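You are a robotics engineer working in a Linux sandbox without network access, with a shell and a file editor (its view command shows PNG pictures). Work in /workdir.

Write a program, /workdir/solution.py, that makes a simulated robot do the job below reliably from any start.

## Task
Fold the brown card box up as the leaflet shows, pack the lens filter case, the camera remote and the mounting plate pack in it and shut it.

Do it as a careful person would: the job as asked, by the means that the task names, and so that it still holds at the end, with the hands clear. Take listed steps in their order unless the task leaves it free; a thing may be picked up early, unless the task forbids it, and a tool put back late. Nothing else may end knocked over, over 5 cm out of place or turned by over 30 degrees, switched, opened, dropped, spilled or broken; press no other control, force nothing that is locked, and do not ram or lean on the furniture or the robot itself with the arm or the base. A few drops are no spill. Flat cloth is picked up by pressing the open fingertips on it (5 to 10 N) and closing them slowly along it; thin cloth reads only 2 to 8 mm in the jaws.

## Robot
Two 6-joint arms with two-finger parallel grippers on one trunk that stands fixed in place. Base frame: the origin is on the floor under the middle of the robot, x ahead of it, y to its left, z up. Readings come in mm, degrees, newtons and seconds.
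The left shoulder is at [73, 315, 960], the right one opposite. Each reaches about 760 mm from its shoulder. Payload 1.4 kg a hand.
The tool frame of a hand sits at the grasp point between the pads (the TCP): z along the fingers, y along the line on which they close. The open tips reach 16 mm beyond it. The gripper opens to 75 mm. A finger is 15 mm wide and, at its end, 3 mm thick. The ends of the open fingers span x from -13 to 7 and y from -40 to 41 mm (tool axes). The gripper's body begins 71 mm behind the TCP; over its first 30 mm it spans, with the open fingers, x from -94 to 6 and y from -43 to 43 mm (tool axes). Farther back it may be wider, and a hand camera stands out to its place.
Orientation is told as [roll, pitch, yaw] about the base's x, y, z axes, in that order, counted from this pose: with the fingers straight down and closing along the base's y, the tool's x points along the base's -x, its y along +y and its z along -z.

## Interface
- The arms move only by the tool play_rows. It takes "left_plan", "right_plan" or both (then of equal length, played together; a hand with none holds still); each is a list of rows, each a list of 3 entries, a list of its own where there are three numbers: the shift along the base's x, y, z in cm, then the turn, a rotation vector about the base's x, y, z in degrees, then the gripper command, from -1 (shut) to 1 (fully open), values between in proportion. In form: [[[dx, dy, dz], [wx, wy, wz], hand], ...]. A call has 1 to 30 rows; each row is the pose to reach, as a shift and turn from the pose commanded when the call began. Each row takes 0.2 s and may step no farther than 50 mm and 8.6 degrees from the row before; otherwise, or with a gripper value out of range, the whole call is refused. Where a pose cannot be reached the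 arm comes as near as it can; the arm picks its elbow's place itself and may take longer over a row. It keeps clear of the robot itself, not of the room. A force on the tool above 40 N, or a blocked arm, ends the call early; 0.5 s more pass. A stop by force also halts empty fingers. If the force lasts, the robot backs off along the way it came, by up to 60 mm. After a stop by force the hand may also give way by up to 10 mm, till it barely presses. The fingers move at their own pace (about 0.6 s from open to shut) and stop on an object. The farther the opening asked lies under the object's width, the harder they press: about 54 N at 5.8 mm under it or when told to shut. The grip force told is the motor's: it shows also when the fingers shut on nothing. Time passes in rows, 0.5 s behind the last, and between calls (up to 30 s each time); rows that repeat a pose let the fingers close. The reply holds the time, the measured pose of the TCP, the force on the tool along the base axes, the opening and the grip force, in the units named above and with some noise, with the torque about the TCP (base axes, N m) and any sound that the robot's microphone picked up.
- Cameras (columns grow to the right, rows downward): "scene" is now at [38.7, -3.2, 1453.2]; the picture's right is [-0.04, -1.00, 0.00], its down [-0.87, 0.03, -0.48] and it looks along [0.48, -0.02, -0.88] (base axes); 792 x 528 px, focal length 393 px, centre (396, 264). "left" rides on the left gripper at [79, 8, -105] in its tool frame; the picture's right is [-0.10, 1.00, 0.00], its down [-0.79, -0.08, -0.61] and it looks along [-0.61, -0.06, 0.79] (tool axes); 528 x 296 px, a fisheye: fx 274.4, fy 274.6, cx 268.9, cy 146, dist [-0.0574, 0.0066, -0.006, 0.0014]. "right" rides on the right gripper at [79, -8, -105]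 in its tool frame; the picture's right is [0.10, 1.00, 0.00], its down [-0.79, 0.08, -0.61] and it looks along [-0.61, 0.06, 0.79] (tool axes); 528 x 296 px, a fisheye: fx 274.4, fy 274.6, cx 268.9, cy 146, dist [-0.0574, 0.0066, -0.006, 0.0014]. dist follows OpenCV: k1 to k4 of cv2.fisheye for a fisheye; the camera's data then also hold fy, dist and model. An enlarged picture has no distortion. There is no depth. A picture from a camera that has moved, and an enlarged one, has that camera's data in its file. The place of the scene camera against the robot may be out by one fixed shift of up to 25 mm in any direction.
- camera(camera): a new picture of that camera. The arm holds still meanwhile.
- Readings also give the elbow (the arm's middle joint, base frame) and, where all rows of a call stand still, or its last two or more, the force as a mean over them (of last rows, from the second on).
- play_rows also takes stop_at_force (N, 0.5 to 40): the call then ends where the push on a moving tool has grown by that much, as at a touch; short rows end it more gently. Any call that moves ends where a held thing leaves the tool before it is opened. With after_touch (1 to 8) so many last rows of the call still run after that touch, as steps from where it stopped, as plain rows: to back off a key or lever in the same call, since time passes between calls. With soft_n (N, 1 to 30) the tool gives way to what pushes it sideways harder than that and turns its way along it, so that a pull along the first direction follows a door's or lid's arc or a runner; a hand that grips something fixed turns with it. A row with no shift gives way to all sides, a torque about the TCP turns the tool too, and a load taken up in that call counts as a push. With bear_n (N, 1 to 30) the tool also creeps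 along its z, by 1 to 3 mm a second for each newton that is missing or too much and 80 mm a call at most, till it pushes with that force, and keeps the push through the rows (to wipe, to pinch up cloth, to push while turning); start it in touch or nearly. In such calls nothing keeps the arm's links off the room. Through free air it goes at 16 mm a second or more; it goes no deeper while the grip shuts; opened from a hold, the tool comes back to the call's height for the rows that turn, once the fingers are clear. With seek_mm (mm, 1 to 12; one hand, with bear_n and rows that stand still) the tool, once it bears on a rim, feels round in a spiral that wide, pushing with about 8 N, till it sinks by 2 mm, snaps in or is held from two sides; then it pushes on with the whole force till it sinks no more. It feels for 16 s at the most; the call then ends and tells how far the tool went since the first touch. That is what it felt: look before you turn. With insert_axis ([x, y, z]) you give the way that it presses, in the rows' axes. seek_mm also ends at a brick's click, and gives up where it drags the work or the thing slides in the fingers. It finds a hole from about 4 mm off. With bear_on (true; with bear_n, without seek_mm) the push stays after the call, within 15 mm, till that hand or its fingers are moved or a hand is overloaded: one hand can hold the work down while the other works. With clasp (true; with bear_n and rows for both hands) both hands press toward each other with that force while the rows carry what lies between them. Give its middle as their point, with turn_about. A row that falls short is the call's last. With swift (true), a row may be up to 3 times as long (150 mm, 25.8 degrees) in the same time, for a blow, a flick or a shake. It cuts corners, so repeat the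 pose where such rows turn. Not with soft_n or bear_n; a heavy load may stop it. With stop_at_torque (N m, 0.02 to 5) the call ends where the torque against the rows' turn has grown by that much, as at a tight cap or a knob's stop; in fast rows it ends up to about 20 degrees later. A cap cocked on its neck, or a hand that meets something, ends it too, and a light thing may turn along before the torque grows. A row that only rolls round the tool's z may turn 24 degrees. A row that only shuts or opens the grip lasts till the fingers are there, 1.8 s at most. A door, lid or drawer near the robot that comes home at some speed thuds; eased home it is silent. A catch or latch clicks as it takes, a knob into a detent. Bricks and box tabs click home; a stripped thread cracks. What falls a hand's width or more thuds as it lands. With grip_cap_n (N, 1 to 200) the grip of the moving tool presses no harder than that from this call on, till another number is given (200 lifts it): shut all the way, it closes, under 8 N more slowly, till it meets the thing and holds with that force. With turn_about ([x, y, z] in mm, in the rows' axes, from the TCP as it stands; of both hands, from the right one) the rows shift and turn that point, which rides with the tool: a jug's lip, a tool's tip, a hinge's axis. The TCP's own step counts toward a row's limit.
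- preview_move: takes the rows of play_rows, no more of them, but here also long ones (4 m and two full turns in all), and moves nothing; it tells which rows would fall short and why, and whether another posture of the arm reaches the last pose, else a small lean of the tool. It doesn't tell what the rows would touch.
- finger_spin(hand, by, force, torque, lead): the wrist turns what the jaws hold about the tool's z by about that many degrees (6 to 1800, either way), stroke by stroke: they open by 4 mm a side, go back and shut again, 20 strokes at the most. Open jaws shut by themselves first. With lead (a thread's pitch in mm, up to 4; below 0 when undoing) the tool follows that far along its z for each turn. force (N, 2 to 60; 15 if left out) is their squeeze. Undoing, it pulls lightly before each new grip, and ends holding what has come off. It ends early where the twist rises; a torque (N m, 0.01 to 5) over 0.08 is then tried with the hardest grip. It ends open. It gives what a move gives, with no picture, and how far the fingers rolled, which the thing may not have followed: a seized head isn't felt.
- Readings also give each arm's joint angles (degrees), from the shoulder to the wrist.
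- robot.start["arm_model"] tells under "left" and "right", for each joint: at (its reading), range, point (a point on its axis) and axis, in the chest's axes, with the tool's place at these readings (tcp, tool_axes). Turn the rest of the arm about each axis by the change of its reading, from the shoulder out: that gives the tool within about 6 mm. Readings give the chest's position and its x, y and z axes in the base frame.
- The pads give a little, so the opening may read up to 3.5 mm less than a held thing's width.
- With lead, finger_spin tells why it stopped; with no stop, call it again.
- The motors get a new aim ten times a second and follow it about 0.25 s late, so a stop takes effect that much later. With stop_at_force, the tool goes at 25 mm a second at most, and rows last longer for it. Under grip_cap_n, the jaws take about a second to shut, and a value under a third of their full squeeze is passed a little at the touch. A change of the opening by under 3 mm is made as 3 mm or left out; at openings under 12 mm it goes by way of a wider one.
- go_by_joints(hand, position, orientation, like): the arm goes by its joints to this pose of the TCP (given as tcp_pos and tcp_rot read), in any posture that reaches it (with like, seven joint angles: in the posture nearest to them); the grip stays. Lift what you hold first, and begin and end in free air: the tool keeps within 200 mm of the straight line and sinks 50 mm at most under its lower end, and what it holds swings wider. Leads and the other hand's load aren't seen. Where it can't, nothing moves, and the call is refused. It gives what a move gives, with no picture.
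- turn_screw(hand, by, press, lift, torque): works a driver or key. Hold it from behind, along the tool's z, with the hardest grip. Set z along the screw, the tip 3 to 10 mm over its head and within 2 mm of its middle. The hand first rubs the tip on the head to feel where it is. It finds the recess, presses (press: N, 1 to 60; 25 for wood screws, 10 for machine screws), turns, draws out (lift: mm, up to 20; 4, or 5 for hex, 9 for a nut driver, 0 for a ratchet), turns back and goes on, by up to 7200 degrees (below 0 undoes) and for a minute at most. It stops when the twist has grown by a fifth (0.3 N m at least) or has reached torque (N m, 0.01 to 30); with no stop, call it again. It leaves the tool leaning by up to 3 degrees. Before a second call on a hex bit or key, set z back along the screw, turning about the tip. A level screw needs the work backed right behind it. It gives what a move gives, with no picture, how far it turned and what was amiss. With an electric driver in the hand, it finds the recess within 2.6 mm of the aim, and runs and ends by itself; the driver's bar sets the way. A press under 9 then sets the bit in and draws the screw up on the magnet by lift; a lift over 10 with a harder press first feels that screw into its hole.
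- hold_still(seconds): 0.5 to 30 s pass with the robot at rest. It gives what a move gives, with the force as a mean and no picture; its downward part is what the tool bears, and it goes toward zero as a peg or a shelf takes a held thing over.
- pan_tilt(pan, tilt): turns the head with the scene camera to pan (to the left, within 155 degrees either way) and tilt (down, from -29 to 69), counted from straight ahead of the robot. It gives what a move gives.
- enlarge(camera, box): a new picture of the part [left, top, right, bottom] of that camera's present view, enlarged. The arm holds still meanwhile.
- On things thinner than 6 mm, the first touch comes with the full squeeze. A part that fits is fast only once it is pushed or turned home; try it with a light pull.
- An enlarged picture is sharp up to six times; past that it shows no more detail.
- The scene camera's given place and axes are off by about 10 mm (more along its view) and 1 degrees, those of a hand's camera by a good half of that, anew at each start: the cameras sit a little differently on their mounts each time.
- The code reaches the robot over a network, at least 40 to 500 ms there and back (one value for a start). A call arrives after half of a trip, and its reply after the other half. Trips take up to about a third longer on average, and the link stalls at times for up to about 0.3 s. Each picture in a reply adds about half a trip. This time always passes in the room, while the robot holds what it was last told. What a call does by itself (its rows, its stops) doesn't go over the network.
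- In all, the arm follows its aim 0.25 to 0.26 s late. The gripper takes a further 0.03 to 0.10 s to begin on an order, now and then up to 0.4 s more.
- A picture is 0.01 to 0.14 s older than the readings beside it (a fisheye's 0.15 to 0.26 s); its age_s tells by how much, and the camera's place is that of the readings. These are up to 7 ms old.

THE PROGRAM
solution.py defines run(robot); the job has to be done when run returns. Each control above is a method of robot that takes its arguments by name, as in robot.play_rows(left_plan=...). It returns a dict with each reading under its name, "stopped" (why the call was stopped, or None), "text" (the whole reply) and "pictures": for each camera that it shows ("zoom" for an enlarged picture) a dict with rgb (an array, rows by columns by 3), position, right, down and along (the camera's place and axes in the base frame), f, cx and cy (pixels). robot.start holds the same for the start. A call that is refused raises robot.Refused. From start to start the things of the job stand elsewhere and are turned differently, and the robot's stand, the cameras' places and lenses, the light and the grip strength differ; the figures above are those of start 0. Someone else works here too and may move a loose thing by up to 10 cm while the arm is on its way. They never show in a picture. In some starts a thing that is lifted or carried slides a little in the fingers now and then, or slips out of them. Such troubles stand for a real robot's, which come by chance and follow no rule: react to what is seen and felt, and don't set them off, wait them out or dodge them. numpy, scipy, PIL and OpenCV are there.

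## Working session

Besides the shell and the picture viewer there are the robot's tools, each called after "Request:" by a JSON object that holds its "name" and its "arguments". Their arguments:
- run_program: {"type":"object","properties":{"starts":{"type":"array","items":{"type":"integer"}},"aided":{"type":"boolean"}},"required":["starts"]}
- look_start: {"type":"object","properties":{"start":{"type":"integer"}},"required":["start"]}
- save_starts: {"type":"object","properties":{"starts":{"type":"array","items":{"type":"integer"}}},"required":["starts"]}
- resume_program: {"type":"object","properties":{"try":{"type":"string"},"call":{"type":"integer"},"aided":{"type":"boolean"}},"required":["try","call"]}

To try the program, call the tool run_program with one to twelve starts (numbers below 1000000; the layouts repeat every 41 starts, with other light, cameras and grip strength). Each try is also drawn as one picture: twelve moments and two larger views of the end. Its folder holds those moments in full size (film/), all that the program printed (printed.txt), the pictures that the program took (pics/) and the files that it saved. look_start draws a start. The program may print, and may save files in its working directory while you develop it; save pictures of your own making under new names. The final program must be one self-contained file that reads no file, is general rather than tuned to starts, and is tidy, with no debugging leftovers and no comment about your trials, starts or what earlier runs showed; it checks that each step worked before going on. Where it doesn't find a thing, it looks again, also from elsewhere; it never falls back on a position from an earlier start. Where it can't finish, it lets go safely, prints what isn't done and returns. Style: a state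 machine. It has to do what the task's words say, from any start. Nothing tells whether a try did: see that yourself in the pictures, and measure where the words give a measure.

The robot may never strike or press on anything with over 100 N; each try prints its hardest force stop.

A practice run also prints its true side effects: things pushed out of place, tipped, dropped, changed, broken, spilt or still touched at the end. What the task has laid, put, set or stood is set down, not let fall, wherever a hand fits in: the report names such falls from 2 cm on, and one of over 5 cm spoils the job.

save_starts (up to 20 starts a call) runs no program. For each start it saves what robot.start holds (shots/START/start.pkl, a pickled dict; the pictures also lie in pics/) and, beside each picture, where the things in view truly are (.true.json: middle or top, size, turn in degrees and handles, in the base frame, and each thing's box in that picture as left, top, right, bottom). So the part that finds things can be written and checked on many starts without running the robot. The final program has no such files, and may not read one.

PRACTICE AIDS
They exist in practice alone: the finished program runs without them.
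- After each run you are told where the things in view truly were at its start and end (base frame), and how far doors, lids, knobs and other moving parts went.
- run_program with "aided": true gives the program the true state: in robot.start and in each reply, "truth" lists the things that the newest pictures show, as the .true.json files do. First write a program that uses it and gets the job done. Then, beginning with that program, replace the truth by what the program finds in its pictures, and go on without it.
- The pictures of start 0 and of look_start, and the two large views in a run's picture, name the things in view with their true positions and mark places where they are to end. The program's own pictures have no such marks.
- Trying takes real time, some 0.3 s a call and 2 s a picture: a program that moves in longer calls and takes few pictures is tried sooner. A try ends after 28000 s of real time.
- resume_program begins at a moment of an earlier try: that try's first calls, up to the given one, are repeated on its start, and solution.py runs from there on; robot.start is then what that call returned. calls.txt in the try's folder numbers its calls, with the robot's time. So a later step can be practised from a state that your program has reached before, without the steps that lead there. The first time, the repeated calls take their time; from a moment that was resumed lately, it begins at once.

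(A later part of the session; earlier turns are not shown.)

View /workdir/view/a.png

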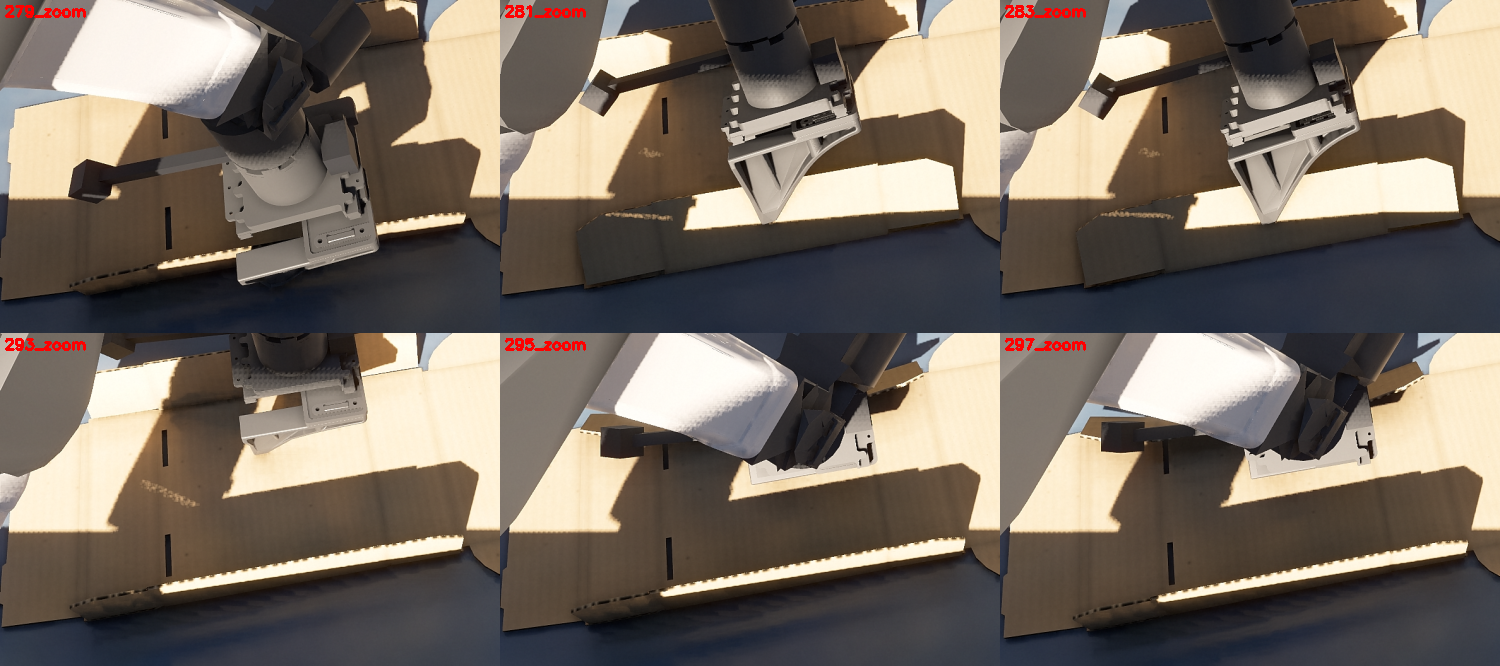

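```bash
cd /workdir; wc -l src/*; cat src/f_job.py
```

```text
   227 src/a_geometry.py
   274 src/b_rig.py
   108 src/c_model.py
   568 src/d_vision.py
   580 src/e_skills.py
   355 src/f_job.py
  2112 total


# ---------------------------------------------------------------------------------------------
# The job
# ---------------------------------------------------------------------------------------------

STARTED = 13
EDGE_ON = 55
WING_PEAKS = (158, 163, 168)
PRY_OFFSETS = (0, -6, 0, 5, -11, -5, 9)
IN_BOX = {"lens filter case": (44, -23), "camera remote": (-24, 31), "mounting plate pack": (-35, -25)}
ROOM_IN_BOX = vec(-82, -84), vec(82, 76)


def work_places(edge):
    """Where the arms can do each part of the job, on a table whose near edge is at this x."""
    return {
        "near": Place(max(395, edge + 182), 140, 10),
        "far": Place(np.clip(edge + 180, 370, 410), 140, 10),
        "tray": Place(np.clip(edge + 180, 390, 410), 140, 10),
        "near wing": Place(max(450, edge + 215), 50, -13),
        "lid": Place(np.clip(edge + 125, 450, 460), 50, -13),
        "back": Place(np.clip(edge + 100, 420, 435), 130, 0),
        "right hand": Place(np.clip(edge + 80, 400, 425), 10, 0),
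    }


class Job:
    """A state machine: each state looks, acts on what it sees and names the state that follows."""

    def __init__(self, robot):
        self.rig = Rig(robot)
        self.hands = Hands(self.rig)
        self.eyes = Eyes(self.rig)
        self.box = None
        self.places = {}
        self.unconfirmed = {}
        self.misses = dict.fromkeys(PANELS, 0)
        self.state = "survey"
        self.states = {
            "survey": (self.survey, "find the blank"),
            "sides": (self.fold_sides, "fold the sides up"),
            "ears": (self.fold_ears, "turn the ears in"),
            "front": (self.fold_front, "roll the front wall in"),
            "lid panels": (self.fold_lid_panels, "fold the lid's wings and flap"),
            "back": (self.fold_back, "raise the back wall"),
            "pack": (self.pack, "pack the things"),
            "shut": (self.shut, "shut the box"),
        }

    def run(self):
        try:
            while self.state != "done":
                self.state = self.states[self.state][0]()
            print("The box is folded, packed and shut.")
        except (Stuck, self.rig.robot.Refused) as trouble:
            self.let_go()
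            names = list(self.states)
            left = [self.states[name][1] for name in names[names.index(self.state):]]
            print(f"Stopped: {trouble}. Not done: {'; '.join(left)}.")

    def let_go(self):
        try:
            for hand in HANDS:
                if length(self.rig.position(hand) - PARKED[hand].position) > 30:
                    self.rig.move(**{hand: [self.rig.measured(hand, min(75, self.rig.width(hand) + 15))]}, rest=2)
                    self.rig.lift(hand, 80)
            self.rig.park()
        except self.rig.robot.Refused:
            pass

    def look(self, place=None, **expected):
        """See the box anew. Angles that the last move should have changed are given as ranges."""
        self.rig.park()
        self.box = self.eyes.box(self.box, place, expected)
        return self.box

    def survey(self):
        self.rig.park()
        self.box = self.eyes.survey()
        self.places = work_places(self.eyes.table_edge)
        return "sides"

    def bring(self, goal, tolerance=(15, 5)):
        """Move the box to a place on the table, after taking loose things out of its way."""
        self.clear_way(goal)
        for _ in range(4):
            if self.box.place.near(goal, *tolerance):
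                return
            if max(self.box.angles["near"], self.box.angles["far"]) > 60:
                self.hands.carry(self.box, goal)
            else:
                self.hands.drag(self.box.place, goal, self.eyes.table_edge)
            self.look(goal)
        if not self.box.place.near(goal, 30, 10):
            raise Stuck("the box does not slide to its place")

    def swept(self, *places):
        return np.concatenate([self.box.changed(place).corners() for place in (self.box.place,) + places])

    def within_walls(self, item):
        return abs(self.box.place.local(item.origin)[:2]).max() < HALF

    def clear_way(self, goal):
        for _ in range(8):
            items = self.eyes.items(self.box)
            blocking = [name for name, item in items.items() if not self.within_walls(item)
                        and outside(item_corners(name, item), self.swept(goal)).min() < 22]
            if not blocking:
                return
            self.set_aside(blocking[0], items)
        raise Stuck("a thing stays in the box's way")

    def obstacles(self, name, items):
        """A function that tells how deep points of a hand would reach into things other than this one."""
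        solids = [item_corners(other, item) for other, item in items.items() if other != name] + list(self.box.solids())

        def depth(points):
            far_out = (points[..., 2] > TABLE + 30) & (points[..., 0] > self.eyes.table_edge + 250)
            result = np.where(far_out & (self.eyes.room_at(points) < 10), 5.0, 0.0)
            for solid in solids:
                low = points[..., 2] < solid[:, 2].max() + 5
                if low.any():
                    result[low] = np.maximum(result[low], 6 - outside(points[low], solid))
            return np.minimum(result, 12)
        return depth

    def take(self, plane, name, item):
        """Pick a thing up if the hand's camera finds it in place, or if the head has twice seen it there."""
        self.hands.reach_for(plane, name)
        seen = self.eyes.item(name, item, self.box, plane.hand)
        if seen and length(seen.origin - item.origin) < 15 and abs(wrap(seen.yaw - item.yaw, 90)) < 12:
            plane.origin = seen.origin
        elif length(self.unconfirmed.get(name, 0) - item.origin) > 5:
            self.unconfirmed[name] = item.origin
            self.rig.lift(plane.hand, 40)
            return False
        return self.hands.pick(plane, name)

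    def set_aside(self, name, items):
        """Move a thing to a free spot beside the work, within easy reach."""
        item = items[name]
        leans = (0, 10, -10, 20, -20, 30, 38, 44)
        plane, cost = self.hands.grips(name, item, self.obstacles(name, items), leans, (0, 12, -12, 24, -24))[0]
        if cost > IN_REACH + 6:
            shift = self.free_way(name, items, plane.hand)
            half = np.min(vec(*ITEMS[name]) / 2 / np.maximum(abs(unit(shift) @ item.axes)[:2], 0.01))
            self.slide(name, item, shift, (-half - 7, 0, half - 12))
        elif self.take(plane, name, item):
            self.deliver(plane, self.free_spot(name, items, plane), name, 30)
        self.look()

    def slide(self, name, item, shift, starts):
        plane, roll, start = self.hands.raking_way(item, shift, starts)
        self.hands.reach_for(plane, name, roll)
        plane.origin = (self.eyes.item(name, item, self.box, plane.hand) or item).origin
        self.hands.rake(plane, roll, start, length(shift))

    def deliver(self, source, target, name, height):
        if self.hands.put(source, target, name, height):
            self.eyes.last_seen[name] = Place(*target.origin[:2], atand(target.inward[1], target.inward[0]))

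    def crowding(self, name, items, spots, places):
        """By how much spots for a thing lack room from the box at some places, from other things and from edges."""
        short = np.maximum(0, 85 - outside(spots, self.swept(*places))) + np.maximum(0, 65 - self.eyes.room_at(spots))
        for other, item in items.items():
            if other != name:
                short += np.maximum(0, 105 - length(spots - item.origin))
        return short

    def free_way(self, name, items, hand):
        """A shift that brings a thing nearer to a shoulder and keeps it clear of the rest."""
        start = items[name].origin
        turns = np.arange(-50, 51, 10)
        shifts = 110 * turn(2, turns) @ unit((SHOULDER[hand] - start) * (1, 1, 0))
        crowding = sum(self.crowding(name, items, start + share * shifts, ()) for share in (0.5, 1))
        return easiest(shifts, crowding + 0.5 * abs(turns))[0]

    def free_spot(self, name, items, plane):
        """The plane in which to set a held thing down, square to the arm and out of the box's way."""
        spots = grid(np.arange(270, 600, 15), np.arange(-600, 601, 15), [TABLE])
        spots = spots[abs(length((spots - SHOULDER[plane.hand])[:, :2]) - 370) < 130]
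        first = {"sides": 0, "ears": 2, "front": 2, "lid panels": 3}.get(self.state, 5)
        crowding = self.crowding(name, items, spots, list(self.places.values())[first:6])
        targets = [Plane(self.rig, plane.hand, spot, np.cross(UP, unit((spot - SHOULDER[plane.hand]) * (1, 1, 0))), side, plane.lean)
                   for spot in spots for side in (1, -1)]
        tips, axes = map(np.array, zip(*(target.keys(((0, 2, 0), (0, 85, 0))) for target in targets)))
        costs = np.repeat(crowding + 0.02 * length(spots - plane.origin), 2) + strain(plane.hand, tips, axes)
        costs += np.maximum(0, 50 - clearance(tips, axes).min(axis=1))
        return easiest(targets, costs)[0]

    def pry(self, name, hand):
        """Pry at a panel. After a miss, the fingers land a little differently."""
        before = self.box.angles[name]
        offset = PRY_OFFSETS[self.misses[name] % len(PRY_OFFSETS)]
        self.hands.pry(self.box, name, hand, self.eyes.table_edge, offset)
        self.misses[name] += self.look(**{name: (0, 45)}).angles[name] < max(before + 2, 5)

    def stand_up(self, name, hand, start, finish, least):
        """Pry a panel off the table at one place, and fold it at another until it rests upright."""
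        missed = False
        for _ in range(14):
            angle = self.box.angles[name]
            if angle >= least:
                return
            if angle < STARTED + 12 * missed:
                self.bring(start)
                self.pry(name, hand)
                missed = False
            else:
                self.clear_way(finish)
                missed = not self.hands.fold_over(self.box, name, hand, finish)
                self.look(finish, **{name: (0, 100)})
                if not missed and EDGE_ON < self.box.angles[name] < least:
                    self.look(**{name: (least, 100)})
        if self.box.angles[name] < least - 5:
            raise Stuck(f"the {name} panel does not stay up")

    def crease(self, name, hand, place, least, peaks):
        """Press a standing panel over, ever farther, until it rests at an angle."""
        for peak in peaks:
            if self.box.angles[name] >= least:
                return
            self.bring(place, (25, 7))
            self.hands.flatten(self.box, name, hand, peak)
            self.look(**{name: (70, 110)})

    def fold_sides(self):
        """The sides have to rest upright, or their ears stand too high for the inner wall to pass."""
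        places = self.places
        if self.box.place.x < 400:
            self.stand_up("far", "left", places["far"], places["far"], 74)
        self.stand_up("near", "left", places["near"], places["tray"], 74)
        self.stand_up("far", "left", places["far"], places["tray"], 74)
        for name in SIDES:
            self.crease(name, "left", places["tray"], 85, (153, 158))
        return "ears"

    def fold_ears(self):
        for _ in range(4):
            ears = [name for name in EARS if self.box.angles[name] < 72]
            if not ears:
                return "front"
            self.bring(self.places["tray"])
            hold = self.hands.hold("right", self.box.place, 0, -305, 10, lean=(0, -25))
            for name in ears:
                self.hands.turn_ear(self.box, name)
            self.hands.unhold(hold)
            self.look(**dict.fromkeys(ears, (0, 110)), near=(70, 100), far=(70, 100))
        raise Stuck("an ear does not stay in")

    def fold_front(self):
        missed, silent = False, 0
        for _ in range(16):
            self.bring(self.places["tray"], (20, 6))
            angles = self.box.angles
            if angles["front"] > 28:
                clicked = self.hands.roll_front(self.box)
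                if clicked:
                    self.box = self.box.changed(front=90, top=83, inner=97, near=90, far=90)
                    self.look()
                else:
                    self.look(front=(20, 92), top=(0, 90), inner=(0, 100), near=(60, 92), far=(60, 92))
                silent += not clicked
                if self.box.angles["front"] > 82 and (clicked or silent > 3):
                    return "lid panels"
            elif angles["inner"] + angles["top"] < STARTED + 12 * missed:
                self.pry("inner", "left")
                missed = False
            else:
                missed = not self.hands.lift_front(self.box)
                self.look(front=(0, 70), inner=(0, 70))
        raise Stuck("the front wall's tabs do not click in")

    def fold_lid_panels(self):
        """A wing only goes into the box if it rests at a right angle or more."""
        places = self.places
        for name, start in (("near wing", places["near wing"]), ("far wing", places["lid"])):
            self.stand_up(name, "right", start, places["lid"], 65)
            self.crease(name, "right", places["lid"], 90, WING_PEAKS)
        self.stand_up("flap", "right", places["lid"], places["lid"], 73)
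        for name in ("near wing", "far wing"):
            self.crease(name, "right", places["lid"], 88, WING_PEAKS)
        return "back"

    def fold_back(self):
        self.bring(self.places["back"])
        for _ in range(3):
            self.hands.raise_back(self.box)
            self.look(back=(0, 60), lid=(0, 30))
            if self.box.angles["back"] + self.box.angles["lid"] > 33:
                return "pack"
        raise Stuck("the back wall does not rise")

    def pack(self):
        for _ in range(16):
            items = self.eyes.items(self.box)
            loose = [name for name, item in items.items() if not self.within_walls(item)]
            if loose:
                self.pack_one(min(loose, key=lambda name: -items[name].y), items)
            elif not self.box.place.near(self.places["back"], 20, 6):
                self.bring(self.places["back"])
            elif not any(self.clear_of_walls(name, item) for name, item in items.items()):
                return "shut"
        raise Stuck("a thing does not get into the box")

    def clear_of_walls(self, name, item):
        """Slide a packed thing inward if it lies where a wing or the flap has to go, and tell whether it did."""
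        corners = self.box.place.local(item_corners(name, item))[:, :2]
        excess = corners - np.clip(corners, *ROOM_IN_BOX)
        if not excess.any():
            return False
        shift = -excess.sum(axis=0) / 4
        self.slide(name, item, self.box.place.vector(*(shift + 10 * unit(shift))), (0,))
        self.look()
        return True

    def way_in(self, name, items, place):
        """The cost of packing a thing into the box at a place, and the planes in which to take it and set it down."""
        options = []
        for plane, cost in self.hands.grips(name, items[name], self.obstacles(name, items), (10, 20, 25)):
            target = Plane(self.rig, plane.hand, place.point(*IN_BOX[name], CARD), place.vector(0, 1), 1, plane.lean)
            options.append((max(cost, strain(plane.hand, *target.keys(((0, 0, 0), (0, 85, 0))))), plane, target))
        return min(options, key=lambda option: option[0])

    def pack_one(self, name, items):
        item = items[name]
        cost, plane, target = self.way_in(name, items, self.box.place)
        if cost > IN_REACH:
            for place in (self.places["back"], self.places["right hand"]):
                if self.way_in(name, items, place)[0] < IN_REACH - 5 and not self.box.place.near(place, 15, 5):
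                    return self.bring(place)
            return self.set_aside(name, items)
        if self.take(plane, name, item):
            beyond_lid = self.box.place.local(item.origin)[1] < -HALF
            height = self.box.corners()[:, 2].max() - TABLE + 30 if beyond_lid else 85
            self.deliver(plane, target, name, height)
            target.go(self.hands.aloft(target, target, 0, height + 15).raised(0, self.rig.width(plane.hand)))
        self.look()

    def shut(self):
        for _ in range(5):
            if self.box.angles["back"] + self.box.angles["lid"] > 160:
                self.hands.press_lid(self.box)
            else:
                self.bring(self.places["back"], (20, 6))
                self.hands.shut_lid(self.box)
            angles = self.look(back=(20, 92), lid=(0, 96), flap=(40, 104)).angles
            if angles["back"] > 78 and angles["back"] + angles["lid"] > 174:
                return "done"
        raise Stuck("the lid does not stay shut")


def run(robot):
    Job(robot).run()
```

```bash
cd /workdir; cat src/e_skills.py
```

```text
# ---------------------------------------------------------------------------------------------
# Folding
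# ---------------------------------------------------------------------------------------------

LEANS = (0, 10, -10, 20, -20, 30, -30)
IN_REACH = 32


def easiest(options, costs):
    index = int(np.argmin(costs))
    return options[index], float(costs[index])


class Hands:
    """The single moves of the job. Each starts from the box as it was last seen."""

    def __init__(self, rig):
        self.rig = rig
        self.failed_grips = []

    def plane(self, hand, place, name, shift=0, side=1, lean=0):
        _, point, inward, _ = PANELS[name]
        inward = place.vector(*inward)
        return Plane(self.rig, hand, place.point(*point) + np.cross(UP, inward) * shift, inward, side, lean)

    def choose(self, hand, name, stages, leans=LEANS, play=None, load=None, edge=0):
        """The easiest way (shift, side, lean) for a hand to work at a crease, and its cost.

        Stages pair places of the box with fingertip poses (u, z, roll) that are needed there.
        A load (u, force) is pressed down in the last of these. The panel's rim, where the hand
        meets it, should lie beyond the x of an edge.
        """
        ways = [(shift * side, side, lean) for shift in np.linspace(*(play or PLAY[name]), 5)
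                for side in (1, -1) for lean in leans]
        costs = np.zeros(len(ways))
        for place, keys in stages:
            planes = [self.plane(hand, place, name, *way) for way in ways]
            tips, axes = map(np.array, zip(*(plane.keys(keys) for plane in planes)))
            costs = np.maximum(costs, strain(hand, tips, axes))
        if load:
            force = 4 * planes[0].inward - load[1] * UP
            at = np.array([plane.point(load[0], 0) for plane in planes])
            costs += np.maximum(0, sag(hand, tips[:, -1], axes[:, -1], force, at) - 15)
        costs += [3 * max(0, edge - plane.point(-DEPTH[name], 0)[0]) for plane in planes]
        return easiest(ways, costs + [abs(shift) / 50 + 0.15 * abs(lean) for shift, _, lean in ways])

    def pressing_axes(self, hand, tips, bodies, along, strict=3):
        """Tool axes for shut fingers on the card, with the hand's width along a direction."""
        options = [(frame(-body, turn(2, yaw) @ along), strict * abs(sind(yaw)) + 3 * index)
                   for index, body in enumerate(bodies) for yaw in range(0, 360, 15)]
        axes = np.array([[option] * len(tips) for option, _ in options])
        costs = strain(hand, np.array(tips), axes) + [extra for _, extra in options]
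        return easiest(options, costs)[0][0]

    def drag(self, start, goal, table_edge):
        """Slide the flat blank under two fingertips."""
        spots = {}
        for hand, b in zip(HANDS, (110, -200)):
            short = max(table_edge + 35, 290) - min(place.point(0, b)[0] for place in (start, goal))
            spots[hand] = (np.clip(short, -20, 70), b)
        axes = {}
        for hand, out in zip(HANDS, (1, -1)):
            tips = [place.point(*spots[hand], z) for place in (start, goal) for z in (3, 70)]
            bodies = [vec(-back, 0.35 * out, 1) for back in (0, 0.25, 0.5)]
            axes[hand] = self.pressing_axes(hand, tips, bodies, vec(0, out, 0))

        def both(tips, press=0, pulls=dict.fromkeys(HANDS, 0)):
            return {hand: [aim(hand, tip, axes[hand], 0, pulls[hand] - UP * press) for tip in tips[hand]]
                    for hand in HANDS}

        def over(places, z):
            return {hand: [place.point(*spots[hand], z) for place in places] for hand in HANDS}

        for hand, poses in both(over([start], 60)).items():
            self.rig.travel(hand, poses[0])
        self.rig.move(**both(over([start], 14)), rest=1, grip_cap_n=200)
        self.rig.move(**both(over([start], 1), 5), step=10)
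        ways = {hand: goal.point(*spot) - start.point(*spot) for hand, spot in spots.items()}
        headings = {hand: way / max(length(way), 15) for hand, way in ways.items()}
        ends = {hand: self.rig.tip(hand) + ways[hand] + 8 * headings[hand] for hand in HANDS}
        pulls = {hand: 3.5 * headings[hand] for hand in HANDS}
        places = [start.towards(goal, share) for share in (0.25, 0.5, 0.75, 1)]
        for _ in range(4):
            self.rig.move(**both(over(places, 1), 5, pulls), step=15, rest=1)
            short = {hand: (ends[hand] - self.rig.tip(hand)) * (1, 1, 0) for hand in HANDS}
            if max(map(length, short.values())) < 6:
                break
            places = [goal]
            pulls = {hand: pulls[hand] + short[hand] / max(6, length(short[hand]) / 2) for hand in HANDS}
        tips = {hand: self.rig.tip(hand) for hand in HANDS}
        self.rig.move(**both({hand: [tips[hand]] for hand in HANDS}, 3))
        self.rig.move(**both({hand: [tips[hand] + UP * z for z in (10, 20, 80)] for hand in HANDS}))

    def carry(self, box, goal):
        """Slide the box by a side that stands."""
        options = []
        for name in SIDES:
            angle = box.angles[name]
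            if angle > 60:
                keys = [(*(vec(0, 1.5) + r * ray(angle)), angle - 90) for r in (37, 100)]
                for hand in HANDS:
                    way, cost = self.choose(hand, name, [(box.place, keys), (goal, keys)], play=(-35, 35))
                    options.append((cost, hand, name, way))
        _, hand, name, way = min(options)
        angle = box.angles[name]

        def pose(place, height, width):
            return self.plane(hand, place, name, *way).pose(*(vec(0, 1.5) + height * ray(angle)), angle - 90, width)

        self.rig.travel(hand, pose(box.place, 100, 40))
        self.rig.move(**{hand: [pose(box.place, 80, 40), pose(box.place, 37, 40)]}, rest=1)
        self.rig.move(**{hand: [jaws(0)]}, rest=1, grip_cap_n=200)
        path = [pose(box.place.towards(goal, share), 37, 0) for share in np.linspace(0, 1, 7)[1:]]
        self.rig.move(**{hand: path}, step=20, swing=5, rest=1)
        self.rig.settle(hand, path[-1])
        self.rig.move(**{hand: [jaws(30), pose(goal, 100, 30)]})

    def hold(self, hand, place, a, b, press, lean=(0, 0), pull=0):
        """Pin the card to the table with shut fingers, the hand leaning by angles along a and b."""
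        tip = place.point(a, b, CARD)
        body = place.vector(*np.tan(np.radians(lean)), 1)
        axes = self.pressing_axes(hand, [tip], [body], place.vector(1, 0), 25)
        self.rig.travel(hand, aim(hand, tip + 100 * UP, axes))
        self.rig.move(**{hand: [aim(hand, tip + 75 * UP, axes, 0), aim(hand, tip + 15 * UP, axes, 0)]},
                      rest=1, grip_cap_n=200)
        self.rig.move(**{hand: [aim(hand, tip, axes, 0, -2 * UP),
                                aim(hand, tip, axes, 0, place.vector(0, pull, -press))]}, step=12)
        return hand, tip, axes

    def unhold(self, hold):
        hand, tip, axes = hold
        self.rig.move(**{hand: [aim(hand, tip + lift, axes, 0) for lift in (10 * UP, 50 * UP - 65 * axes[:, 2])]}, step=20)

    def pry(self, box, name, hand, table_edge, offset):
        """Start a panel that lies flat: one fingertip pins its crease, the other levers its edge."""
        depth, press = DEPTH[name], 20
        keys = ((-30, 0, -4), (-26, 10, 18), (-23, 18, 38))
        way, _ = self.choose(hand, name, [(box.place, keys)], load=(15, press), edge=table_edge + 20)
        plane = self.plane(hand, box.place, name, *way)
        width, middle, roll = min(75, depth + 22), 2 - depth / 2 + offset + 3 * min(0, plane.inward[0]), -3.0

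        def flat(z, width, force):
            return plane.pose(middle, z, roll, width, push=(0, -force), at=(middle, 0))

        plane.arrive(flat(70, width, 0), flat(15, width, 0), times=2)
        plane.go(flat(1.5, width, 2), flat(1.5, width, 0.6 * press), step=12)
        z = np.clip(plane.where()[1], -10, 10)
        gain, former = 0.07, 0
        for _ in range(5):
            plane.go(flat(z, width, 0.8 * press))
            centre = plane.pressure_centre()
            if -26 < centre < 4:
                break
            gain *= 0.6 if centre * former < 0 else 1
            former, roll = centre, roll + gain * (-11 - centre)
        plane.go(flat(z, depth + 5, 0.8 * press), grip_cap_n=30)
        plane.level = roll

        def lever(roll, shift, push):
            return plane.pose(u, z, roll, depth - 15, width / 2, (push, -press), (u + shift, 0))

        for roll, squeeze in ((4, 8), (12, 10), (21, 12), (30, 13), (38, 14)):
            width = plane.width()
            u, z = plane.where(width / 2)
            lead = [lever(0, -width / 2, 0), lever(0, -width / 3, 1), lever(1, -width / 6, 2)] if roll == 4 else []
            plane.go(*lead, lever(roll, min(roll, 23) * 13 / press, 3), swing=3, grip_cap_n=squeeze)
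            if self.rig.squeeze(hand) < 2 and plane.width() < depth - 8:
                break
        width = plane.width()
        plane.go(plane.pose(u, z, 0.8 * roll, 75, width / 2, (0, -5), (u, 0)),
                 plane.pose(u, z + 8, 0.3 * roll, 75, width / 2), plane.pose(u, 70, 0, 75, 37.5), step=20, swing=6)

    def pinch(self, plane, depth, angle):
        """Shut the jaws on a panel that has left the table; this stands it upright between them."""
        width = min(75, depth * cosd(angle) + 22)
        z = 0 if angle < 35 else depth * sind(angle) - 22
        bite = depth * sind(angle) - z
        middle = width / 2 - depth * cosd(angle) - 13
        plane.arrive(plane.pose(middle, 90, 0, width), plane.pose(middle, max(z + 15, 15), 0, width))
        if z:
            plane.go(plane.pose(middle, z + 1.5, 0, width))
        else:
            plane.go(*[plane.pose(middle, 1.5, 0, width, push=(0, -force), at=(middle, 0)) for force in (2, 5)],
                     step=12)
            plane.bias = plane.bias + UP * np.clip(plane.where()[1] - 1.5, -8, 8)
        touch = bite / np.tan(np.radians(min(angle, 85)))
        poses = []
        for width, lead in [(w, w + 5) for w in np.arange(touch + 4, 12, -5)] + [(0, 10), (0, 5), (0, 0)]:
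            now = max(angle, atand(bite, lead))
            u = min(lead, touch) / 2 - depth * cosd(now)
            poses.append(plane.pose(u, 1.5 + depth * sind(now) - bite, 0, width, push=(0, -4), at=(u / 2, 0)))
        plane.go(*poses, rest=1)
        if 1 < plane.width() < 8:
            return True
        plane.go(jaws(40), plane.pose(0, 100, 0, 40))
        return False

    @staticmethod
    def crease_under(plane):
        """Where the pinched panel's crease is (u), and how far above it the fingertips are."""
        u, z = plane.where()
        radius = (z - 1.5) / cosd(plane.roll())
        return u - radius * sind(plane.roll()), radius

    def fold_over(self, box, name, hand, goal):
        """Pinch a panel, slide the box to the goal by it, and fold it so far that it rests upright."""
        depth = DEPTH[name]
        r = depth - 20
        for peak in (48, 44, 40):
            stages = [(box.place, ((-25, 0, 0), (0, r, 0), (0, 90, 0))),
                      (goal, ((0, r, 0), (0, 90, 0), (r * sind(peak), r * cosd(peak), peak)))]
            way, cost = self.choose(hand, name, stages, leans=LEANS[:5])
            if cost < IN_REACH:
                break
        plane = self.plane(hand, box.place, name, *way)
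        if not self.pinch(plane, depth, box.angles[name]):
            return False
        foot, radius = self.crease_under(plane)
        floor = plane.bias[2]

        def roll(place, angle, press, moment, out=0, width=0):
            plane = self.plane(hand, place, name, *way)
            plane.bias = UP * floor
            u, z = vec(foot, 1.5) + (radius - floor + out) * ray(90 + angle)
            return plane.pose(u, z, angle, width, push=(0, -press), at=(foot + 1000 * moment / max(press, 1), 0))

        if not box.place.near(goal, 1, 1):
            path = [roll(box.place.towards(goal, share), 0, 0, 0) for share in np.linspace(0, 1, 5)]
            plane.go(*path, step=20, swing=5, rest=1)
        plane.go(*[roll(goal, angle, 4, 0.2) for angle in np.linspace(0, peak, 7)[1:]], rest=1)
        self.rig.wait(5.5)
        held = 1 < plane.width() < 8 and plane.roll() > peak - 15
        rest = (76 + peak) * 0.63 - 90
        plane.go(*[roll(goal, angle, 1, 0) for angle in np.linspace(peak, rest, 5)[1:]],
                 jaws(30), roll(goal, rest, 0, 0, 45, 30))
        return held

    def flatten(self, box, name, hand, peak):
        """Press a standing panel far over, between a fingertip on the card and one behind it."""
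        depth, press, shove = DEPTH[name], 17, 5
        u = min(69 - depth * cosd(box.angles[name]), depth + 8)
        keys = ((u - 37, 0, 0), (u - 37, 80, 0), (u - 32, 22, 32), (u - 10, 10, 32))
        way, _ = self.choose(hand, name, [(box.place, keys)], load=(u - 5, press))
        plane = self.plane(hand, box.place, name, *way)
        tips, axes = plane.keys(keys)
        press *= min(1, 18.5 / sag(hand, tips[-1], axes[-1], 4 * plane.inward - press * UP, plane.point(u - 5, 0)))
        z = 3

        def pose(roll, width, force, back=0, push=0):
            return plane.pose(u, z, roll, width, width / 2, (push, -force), (u - back, 0))

        plane.arrive(plane.pose(u, 85, 0, 75, 37.5), plane.pose(u, 75, 0, 75, 37.5))
        plane.go(plane.pose(u, 15, 0, 75, 37.5), pose(4, 75, 2), pose(4, 75, 7), step=20)
        u, z = plane.where(37.5)
        plane.bias = vec(0, 0, 0)
        touch = vec(0, 1.5) + min(35, depth - 15) * ray(peak) + 1.5 * ray(peak - 90)
        width, roll = np.hypot(u - touch[0], touch[1] - 4), atand(touch[1] - 4, u - touch[0])
        if roll > 32:
            slope = np.tan(np.radians(180 - peak))
            width, roll = (u * slope - 1) / (sind(32) + cosd(32) * slope), 32
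        plane.go(pose(4, 75, press), pose(32, 70, press, 0, shove / 2),
                 *[pose(32, w, press, 8, shove) for w in np.linspace(70, width + 6, 6)[1:]], swing=5, rest=1)
        plane.go(pose(roll, width, press, 10, shove / 2), rest=2)
        self.rig.wait(5)
        u = plane.where(plane.width() / 2)[0]
        plane.go(pose(roll, width + 6, 0.7 * press, 5), pose(25, 50, 8), pose(15, 72, 6), pose(8, 75, 3),
                 plane.pose(u - 3, z + 15, 3, 75, 37.5), plane.pose(u - 10, 85, 0, 75, 37.5), step=20)

    def turn_ear(self, box, name):
        """Pinch an ear from above and twist it round its crease."""
        side_name, point, inward, _ = PANELS[name]
        sign, stand = np.sign(point[0]), box.angles[side_name]
        corner = box.place.point(sign * HALF, point[1], CARD / 2)
        straight = -box.place.vector(*inward)
        start, peak = max(20, box.angles[name]), 151

        def directions(tilt, angle):
            up = box.place.vector(sign * cosd(tilt), 0, sind(tilt))
            return up, straight * cosd(angle) + box.place.vector(-sign * sind(tilt), 0, cosd(tilt)) * sind(angle)

        def target(way, angle, height, free=False):
< truncated lines 284-336 >
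...5, 45, -68, 72),
                 plane.straddle(-100, 32, -68, 72), rest=1, grip_cap_n=200)
        plane.bias = self.rig.settle("left", plane.straddle(-100, 32, -68, 72))
        poses = [plane.straddle(u, 32, -68, 72, (force, 0)) for u, force in ((-50, 2), (-20, 2.5), (-2.5, 4))]
        poses += [plane.span(on_inner_wall(fold, 46), vec(-3, 34), (3, min(-2, -5 * sind(fold))))
                  for fold in (50, 65, 80, 90, 100)]
        plane.go(*poses, step=22, swing=6, rest=1)
        plane.go(*[plane.span(vec(*inner), vec(-5, z), (0, -force), inner)
                   for inner, z, force in (((45, 48), 34, 8), ((43, 38), 28, 12), ((40, 28), 22, 12))], step=12, rest=2)
        plane.go(*[plane.span(vec(u, z), vec(-2, z), (0, -force)) for u, z, force in
                   ((37, 18, 8), (31, 13, 5), (24, 12, 2), (18, 12, 2), (14, 12, 2))], rest=3)
        clicked = plane.width() < 40 and plane.where()[1] < 48 and self.seat_tabs(plane)
        plane.go(jaws(75), rest=2)
        self.rig.lift("left", 90)
        self.unhold(hold)
        return clicked

    def seat_tabs(self, plane):
        """Bear down on the wall's top with the fingers' roots. The tips squeeze the tabs over their slots, then let go."""
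        def pose(force, width, lean=24, z=16):
            plane.lean = -lean
            tip, axes = plane.point(3.4, z) + plane.bias, plane.axes(0)
            return aim("left", tip, axes, width, -force * UP, tip + axes @ vec(-90, 0, -87))

        def ramp(forces, width, **options):
            plane.go(*[pose(force, width) for force in forces], **options)

        self.rig.sounds = ""
        plane.go(*[pose(4, 15, lean, 12) for lean in (12, 18, 24)], swing=4, rest=2)
        for _ in range(5):
            ramp((4, 8, 14, 20, 25), 15, rest=8)
            ramp((18, 10, 3), 15, rest=1)
            if "click" in self.rig.sounds:
                break
            ramp((3,), 0, rest=4)
            ramp((10, 17, 22, 26), 0, rest=2)
            ramp((26,), 15, rest=3)
        plane.go(pose(0, 15, 24, 28))
        return "click" in self.rig.sounds

    def plane_for(self, hand, place, name, poses, sides=(1, -1)):
        """The plane in which a hand reaches all that poses(plane) gives most easily."""
        leans = LEANS + (40, -40)
        planes = [self.plane(hand, place, name, 0, side, lean) for side in sides for lean in leans]
        rows = [poses(plane) for plane in planes]
        axes = np.array([[pose.axes for pose in row] for row in rows])
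        tips = np.array([[pose.position for pose in row] for row in rows]) + axes @ TIP
        return easiest(planes, strain(hand, tips, axes) + [0.15 * abs(plane.lean) for plane in planes])[0]

    def raise_back(self, box):
        """Lift the lid by its flap, then push it on from below until the back wall is upright."""
        flap, top = box.angles["flap"], 58
        rest = (top - 22) * 0.55
        hold = self.hold("left", box.place, 0, 25, 12, lean=(0, 25))

        def by_flap(plane, angle, out, width, force=0):
            bend = min(0.42 * angle, 8)
            tip = on_lid(angle - bend, bend, LID) + out * ray(angle + flap)
            return plane.pose(*tip, 0.92 * angle + flap - 90, width, push=force * ray(angle + 90))

        def from_below(plane, angle, force=0, slip=0):
            tip = on_lid(angle, 0, LID + slip, -2) - 42 * ray(max(angle, 44))
            return plane.pose(*tip, 0.4 * max(0, angle - 44) - 65, 0, push=force * ray(angle + 90))

        def from_behind(plane, angle, force=0):
            return plane.pose(*on_lid(90, angle, 135, -4), -45, 0, push=force * ray(180 + angle))

        if box.angles["back"] + box.angles["lid"] < 17:
            keys = ((0, 80), (0, 26), (25, 26), (top, 26), (20, 75))
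            plane = self.plane_for("right", box.place, "back", lambda p: [by_flap(p, *key, 0) for key in keys])
            plane.arrive(by_flap(plane, 0, 80, 40), by_flap(plane, 0, 70, 40))
            plane.go(by_flap(plane, 0, 26, 40), rest=1)
            plane.go(jaws(0), rest=2)
            plane.go(*[by_flap(plane, angle, 26, 0, 1.5) for angle in np.linspace(0, top, 9)[1:]], step=25, rest=5)
            plane.go(*[by_flap(plane, angle, 26, 0) for angle in np.linspace(top, rest, 4)[1:]], step=25)
            plane.go(jaws(30), by_flap(plane, rest, 75, 30))
        else:
            rest = box.angles["back"] + box.angles["lid"]
        plane = self.plane_for("right", box.place, "back",
                               lambda p: [from_below(p, angle) for angle in (rest - 5, 50, 90)] + [from_behind(p, 30)])
        edge = on_lid(rest, 0, LID)
        self.rig.travel("right", plane.pose(*(edge + (-50, 80)), -10, 0))
        plane.go(plane.pose(*(edge + (-50, 0)), -55, 0), plane.pose(*(edge + (-20, -40)), -65, 0),
                 from_below(plane, rest - 4), rest=1)
        plane.go(*[from_below(plane, angle, 1.2, 0.08 * (angle - rest)) for angle in np.linspace(rest, 90, 8)], step=25)
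        plane.go(from_behind(plane, 12, 2.5), from_behind(plane, 24, 2), from_behind(plane, 32, 1.5), rest=10)
        plane.go(from_behind(plane, 15), *[from_below(plane, angle) for angle in (90, 75, 60)],
                 plane.pose(-170, 220, -20, 0))
        self.unhold(hold)

    def shut_lid(self, box):
        """The right hand brings the lid over, the left hand tucks its flap in, the right presses it home."""
        def behind(plane, angle, forward=0, down=0):
            wall, start, way = vec(-1.5, 48), on_lid(90, angle, 0, -5.5), ray(90 + angle)
            along = way @ (wall - start)
            lid = start + way * (along + np.sqrt(along**2 - length(wall - start)**2 + 73**2))
            return plane.span(lid, wall, (forward, -down), lid)

        def stop(angle, forward):
            pose = behind(back, angle)
            tip = back.point(-1.5, 48)
            return aim("right", pose.position + pose.axes @ TIP, pose.axes, pose.width, back.inward * forward, tip)

        def over(plane, angle, distance, width, slant=36, push=(0, 0)):
            u, z = on_lid(90, angle, distance, -2)
            return plane.pose(2 * HALF - u, z, 90 - angle - slant, width, width / 2, push)

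        front = self.plane_for("left", box.place, "front", lambda p: [
            p.straddle(-14, 100, 0, 36), p.straddle(-2, 30, 0, 10), p.straddle(-2, 30, -35, 36),
            p.straddle(-50, 100, -35, 36), over(p, 40, 150, 75, 50), over(p, 79, 120, 50)])
        back = self.plane_for("right", box.place, "back", lambda p: [
            p.straddle(-200, 28, -68, 30), p.straddle(-100, 28, -68, 50), behind(p, 20), behind(p, 90)])

        front.arrive(front.straddle(-14, 100, 0, 36), front.straddle(-14, 75, 0, 36))
        front.go(front.straddle(-14, 30, 0, 36))
        front.go(jaws(0), rest=4, grip_cap_n=15)
        lean_out = [front.straddle(-2, 30, roll, width, (force, 0))
                    for roll, width, force in ((-5, 14, 2), (-15, 22, 3), (-25, 30, 3), (-35, 36, 3))]
        if box.angles["lid"] > 28:
            front.go(*[front.straddle(-2, 30, roll, width) for roll, width in ((-15, 22), (-35, 36))])
            lean_out = lean_out[-1:]
        back.arrive(back.straddle(-250, 110, -45, 30), back.straddle(-230, 28, -68, 30))
        back.go(back.straddle(-120, 28, -68, 40), back.straddle(-75, 35, -68, 60, (1, 0)),
                back.straddle(-40, 44, -68, 73, (2, 0)), behind(back, 20, 4), step=20, rest=1)
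        front.go(*lean_out)
        back.go(*[behind(back, angle, 3, angle / 25) for angle in (30, 40, 50)], swing=6, rest=1)
        self.rig.move(right=[behind(back, 52, 0, 2.5)], left=[front.straddle(-2, 30, -35, 36)])
        front.go(front.straddle(-50, 100, -35, 36), front.straddle(-60, 190, -10, 75), front.straddle(0, 205, 0, 75))
        front.go(over(front, 54, 138, 75, 36), over(front, 62, 135, 75, 30, (0, -1)), step=15, rest=1)
        self.rig.move(left=[over(front, 63, 135, 62, 33, (1, -1)), over(front, 64, 128, 52, 36, (2, -1)),
                            over(front, 65, 122, 50, 36, (3.5, -1))],
                      right=[stop(54, 1), stop(54, 2), stop(54, 3.5)], step=8, rest=2)
        self.rig.move(left=[over(front, angle, 122, 50, 36, (3.5, -2)) for angle in (70, 75, 79)],
                      right=[stop(angle, 3.5) for angle in (58, 63, 68)], step=8, rest=2)
        self.rig.move(left=[over(front, 79, 126, 62, 25, (1, -2))], right=[behind(back, 81, 1, 5)], swing=4, rest=1)
        front.go(over(front, 68, 135, 75, 25), front.straddle(-60, 150, -10, 75))
        back.go(behind(back, 86, 0, 8), behind(back, 92, 0, 15), swing=3, rest=10)
        back.go(behind(back, 90), behind(back, 88).raised(25), step=8, rest=1)
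        self.rig.lift("right", 100)

    def press_lid(self, box):
        """Press a lid home whose flap has gone in part of the way."""
        tip = box.place.point(0, 45, CARD + WALL)
        axes = self.pressing_axes("left", [tip, tip + 90 * UP], [UP, vec(-0.3, 0.2, 1)], box.place.vector(1, 0))
        self.rig.travel("left", aim("left", tip + 110 * UP, axes))
        self.rig.move(left=[aim("left", tip + 70 * UP, axes, 0)], rest=2)
        self.rig.move(left=[aim("left", tip, axes, 0, -force * UP) for force in (2, 8)], step=8, rest=10)
        self.rig.move(left=[aim("left", tip + height * UP, axes, 0) for height in (10, 90)], step=15)

    def grips(self, name, item, obstacles, leans, skews=(0,)):
        """Planes in which a hand can take a thing across its width, each with its cost."""
        width, depth = ITEMS[name]
        reach = min(75, width + 26) / 2 + 3
        ways = [(quarter + skew, side, lean, 0.25 * abs(skew) + 0.15 * abs(lean))
                for quarter in ((0, 90) if width == depth else (0,))
                for skew in skews for side in (1, -1) for lean in leans]
        result = []
        for hand in HANDS:
            planes = [Plane(self.rig, hand, item.origin, item.vector(cosd(yaw), sind(yaw)), side, lean)
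                      for yaw, side, lean, _ in ways]
            tips, axes = map(np.array, zip(*(plane.keys(((0, 2, 0), (0, 40, 0), (0, 80, 0))) for plane in planes)))
            outline = np.vstack([grid((7, -20), (-reach, reach), [0]), HAND_BODY])
            points = tips[:, :1] + outline @ np.swapaxes(axes[:, 0], -1, -2)
            costs = strain(hand, tips, axes) + [way[-1] for way in ways] + 2 * obstacles(points).max(-1)
            for failed in self.failed_grips:
                if failed.hand == hand and length(failed.origin - item.origin) < 20:
                    costs += 10 * (angle_between(axes[:, 0], failed.axes(0)) < 15)
            result += zip(planes, costs)
        return sorted(result, key=lambda grip: grip[1])

    def reach_for(self, plane, name, roll=0):
        """Hover where the hand's camera sees the thing ahead of the open fingers."""
        back = plane.along * plane.side * 20
        above, ready = (plane.pose(0, z + roll / 4, roll, min(75, ITEMS[name][0] + 26)) for z in (90, 60))
        self.rig.travel(plane.hand, above)
        plane.go(Pose(ready.position + back, ready.axes, ready.width), rest=2, grip_cap_n=200)

    def pick(self, plane, name):
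        """Go down round a thing until the fingertips feel the table, and take it."""
        width = min(75, ITEMS[name][0] + 26)
        plane.go(plane.pose(0, 34, 0, width), rest=1)
        plane.bias = self.rig.settle(plane.hand, plane.pose(0, 34, 0, width))
        plane.go(plane.pose(0, 14, 0, width), *[plane.pose(0, 0, 0, width, push=(0, -force)) for force in (2, 6)],
                 step=14)
        floor = plane.where()[1]
        if floor < 11:
            plane.go(plane.pose(0, floor + 2, 0, width), plane.pose(0, floor + 2, 0, 0), rest=5, grip_cap_n=30)
            if self.holds(plane.hand, name):
                plane.bias = plane.bias + UP * floor
                return True
        plane.go(jaws(width), plane.pose(0, 80, 0, width))
        self.failed_grips.append(plane)
        return False

    def holds(self, hand, name):
        return abs(self.rig.width(hand) - ITEMS[name][0] + 1.5) < 5 and self.rig.squeeze(hand) > 5

    def put(self, source, target, name, height):
        """Carry the held thing at a height from one plane's origin to another's and set it down."""
        hand, width = source.hand, ITEMS[name][0] + 9
        target.bias = UP * source.bias[2]
        path = [source.pose(0, 25, 0, 0)]
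        for share in np.linspace(0, 1, 6):
            path.append(self.aloft(source, target, share, height))
        path.append(target.pose(0, min(height, 75), 0, 0))
        for poses in (path[:2], path[2:]):
            source.go(*poses, rest=1)
            if not self.holds(hand, name):
                return False
        lead = self.rig.settle(hand, path[-1])
        target.bias = target.bias + lead * (1, 1, 0)
        target.go(target.pose(0, 14, 0, 0), step=15)
        target.go(target.pose(0, 1, 0, 0, push=(0, -4)), step=6, rest=1)
        z = target.where()[1] - source.bias[2] + lead[2]
        target.go(target.pose(0, min(z, 20), 0, 0), jaws(width), rest=3)
        target.go(target.pose(0, 85, 0, width), step=20)
        return True

    @staticmethod
    def aloft(source, target, share, height):
        """A pose on the way between two planes, turning the way that the wrist allows."""
        ends = [plane.pose(0, height, 0, 0) for plane in (source, target)]
        low = [plane.pose(0, 60, 0, 0) for plane in (source, target)]
        joints = [inverse_kinematics(source.hand, pose.position, pose.axes)[0] for pose in low]
        axes = forward_kinematics(source.hand, joints[0] + share * (joints[1] - joints[0]))[3]
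        tips = [pose.position + pose.axes @ TIP for pose in ends]
        tip = tips[0] + share * (tips[1] - tips[0])
        return aim(source.hand, tip, tilted_into_reach(source.hand, tip, axes), 0)

    def raking_way(self, item, shift, starts):
        """The easiest way (plane, roll, start) to slide a thing. Of the starts along the shift, the first is the best."""
        options = [(Plane(self.rig, hand, item.origin, unit(shift), side), roll, start)
                   for start in starts for hand in HANDS for side in (1, -1) for roll in (20, 35, 42, 50, 57)]
        costs = [strain(plane.hand, *plane.keys(((start - 8, 8, roll), (start, 70, roll), (start + length(shift), 8, roll))))
                 + 0.2 * roll + 12 * starts.index(start) for plane, roll, start in options]
        return easiest(options, costs)[0]

    def rake(self, plane, roll, start, distance):
        """Press shut fingers on a thing that the jaws cannot take, or hook them over its edge, and slide it."""
        plane.go(plane.pose(start, 42, roll, 0), rest=2)
        plane.bias = self.rig.settle(plane.hand, plane.pose(start, 42, roll, 0))
        plane.go(plane.pose(start, ITEM_HEIGHT - 5, roll, 0, push=(0, -3)), step=8, rest=1)
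        z = plane.where()[1]
        plane.go(plane.pose(start + distance, z, roll, 0, push=(1.5, -3)), step=12, rest=1)
        self.rig.lift(plane.hand, 70)
```

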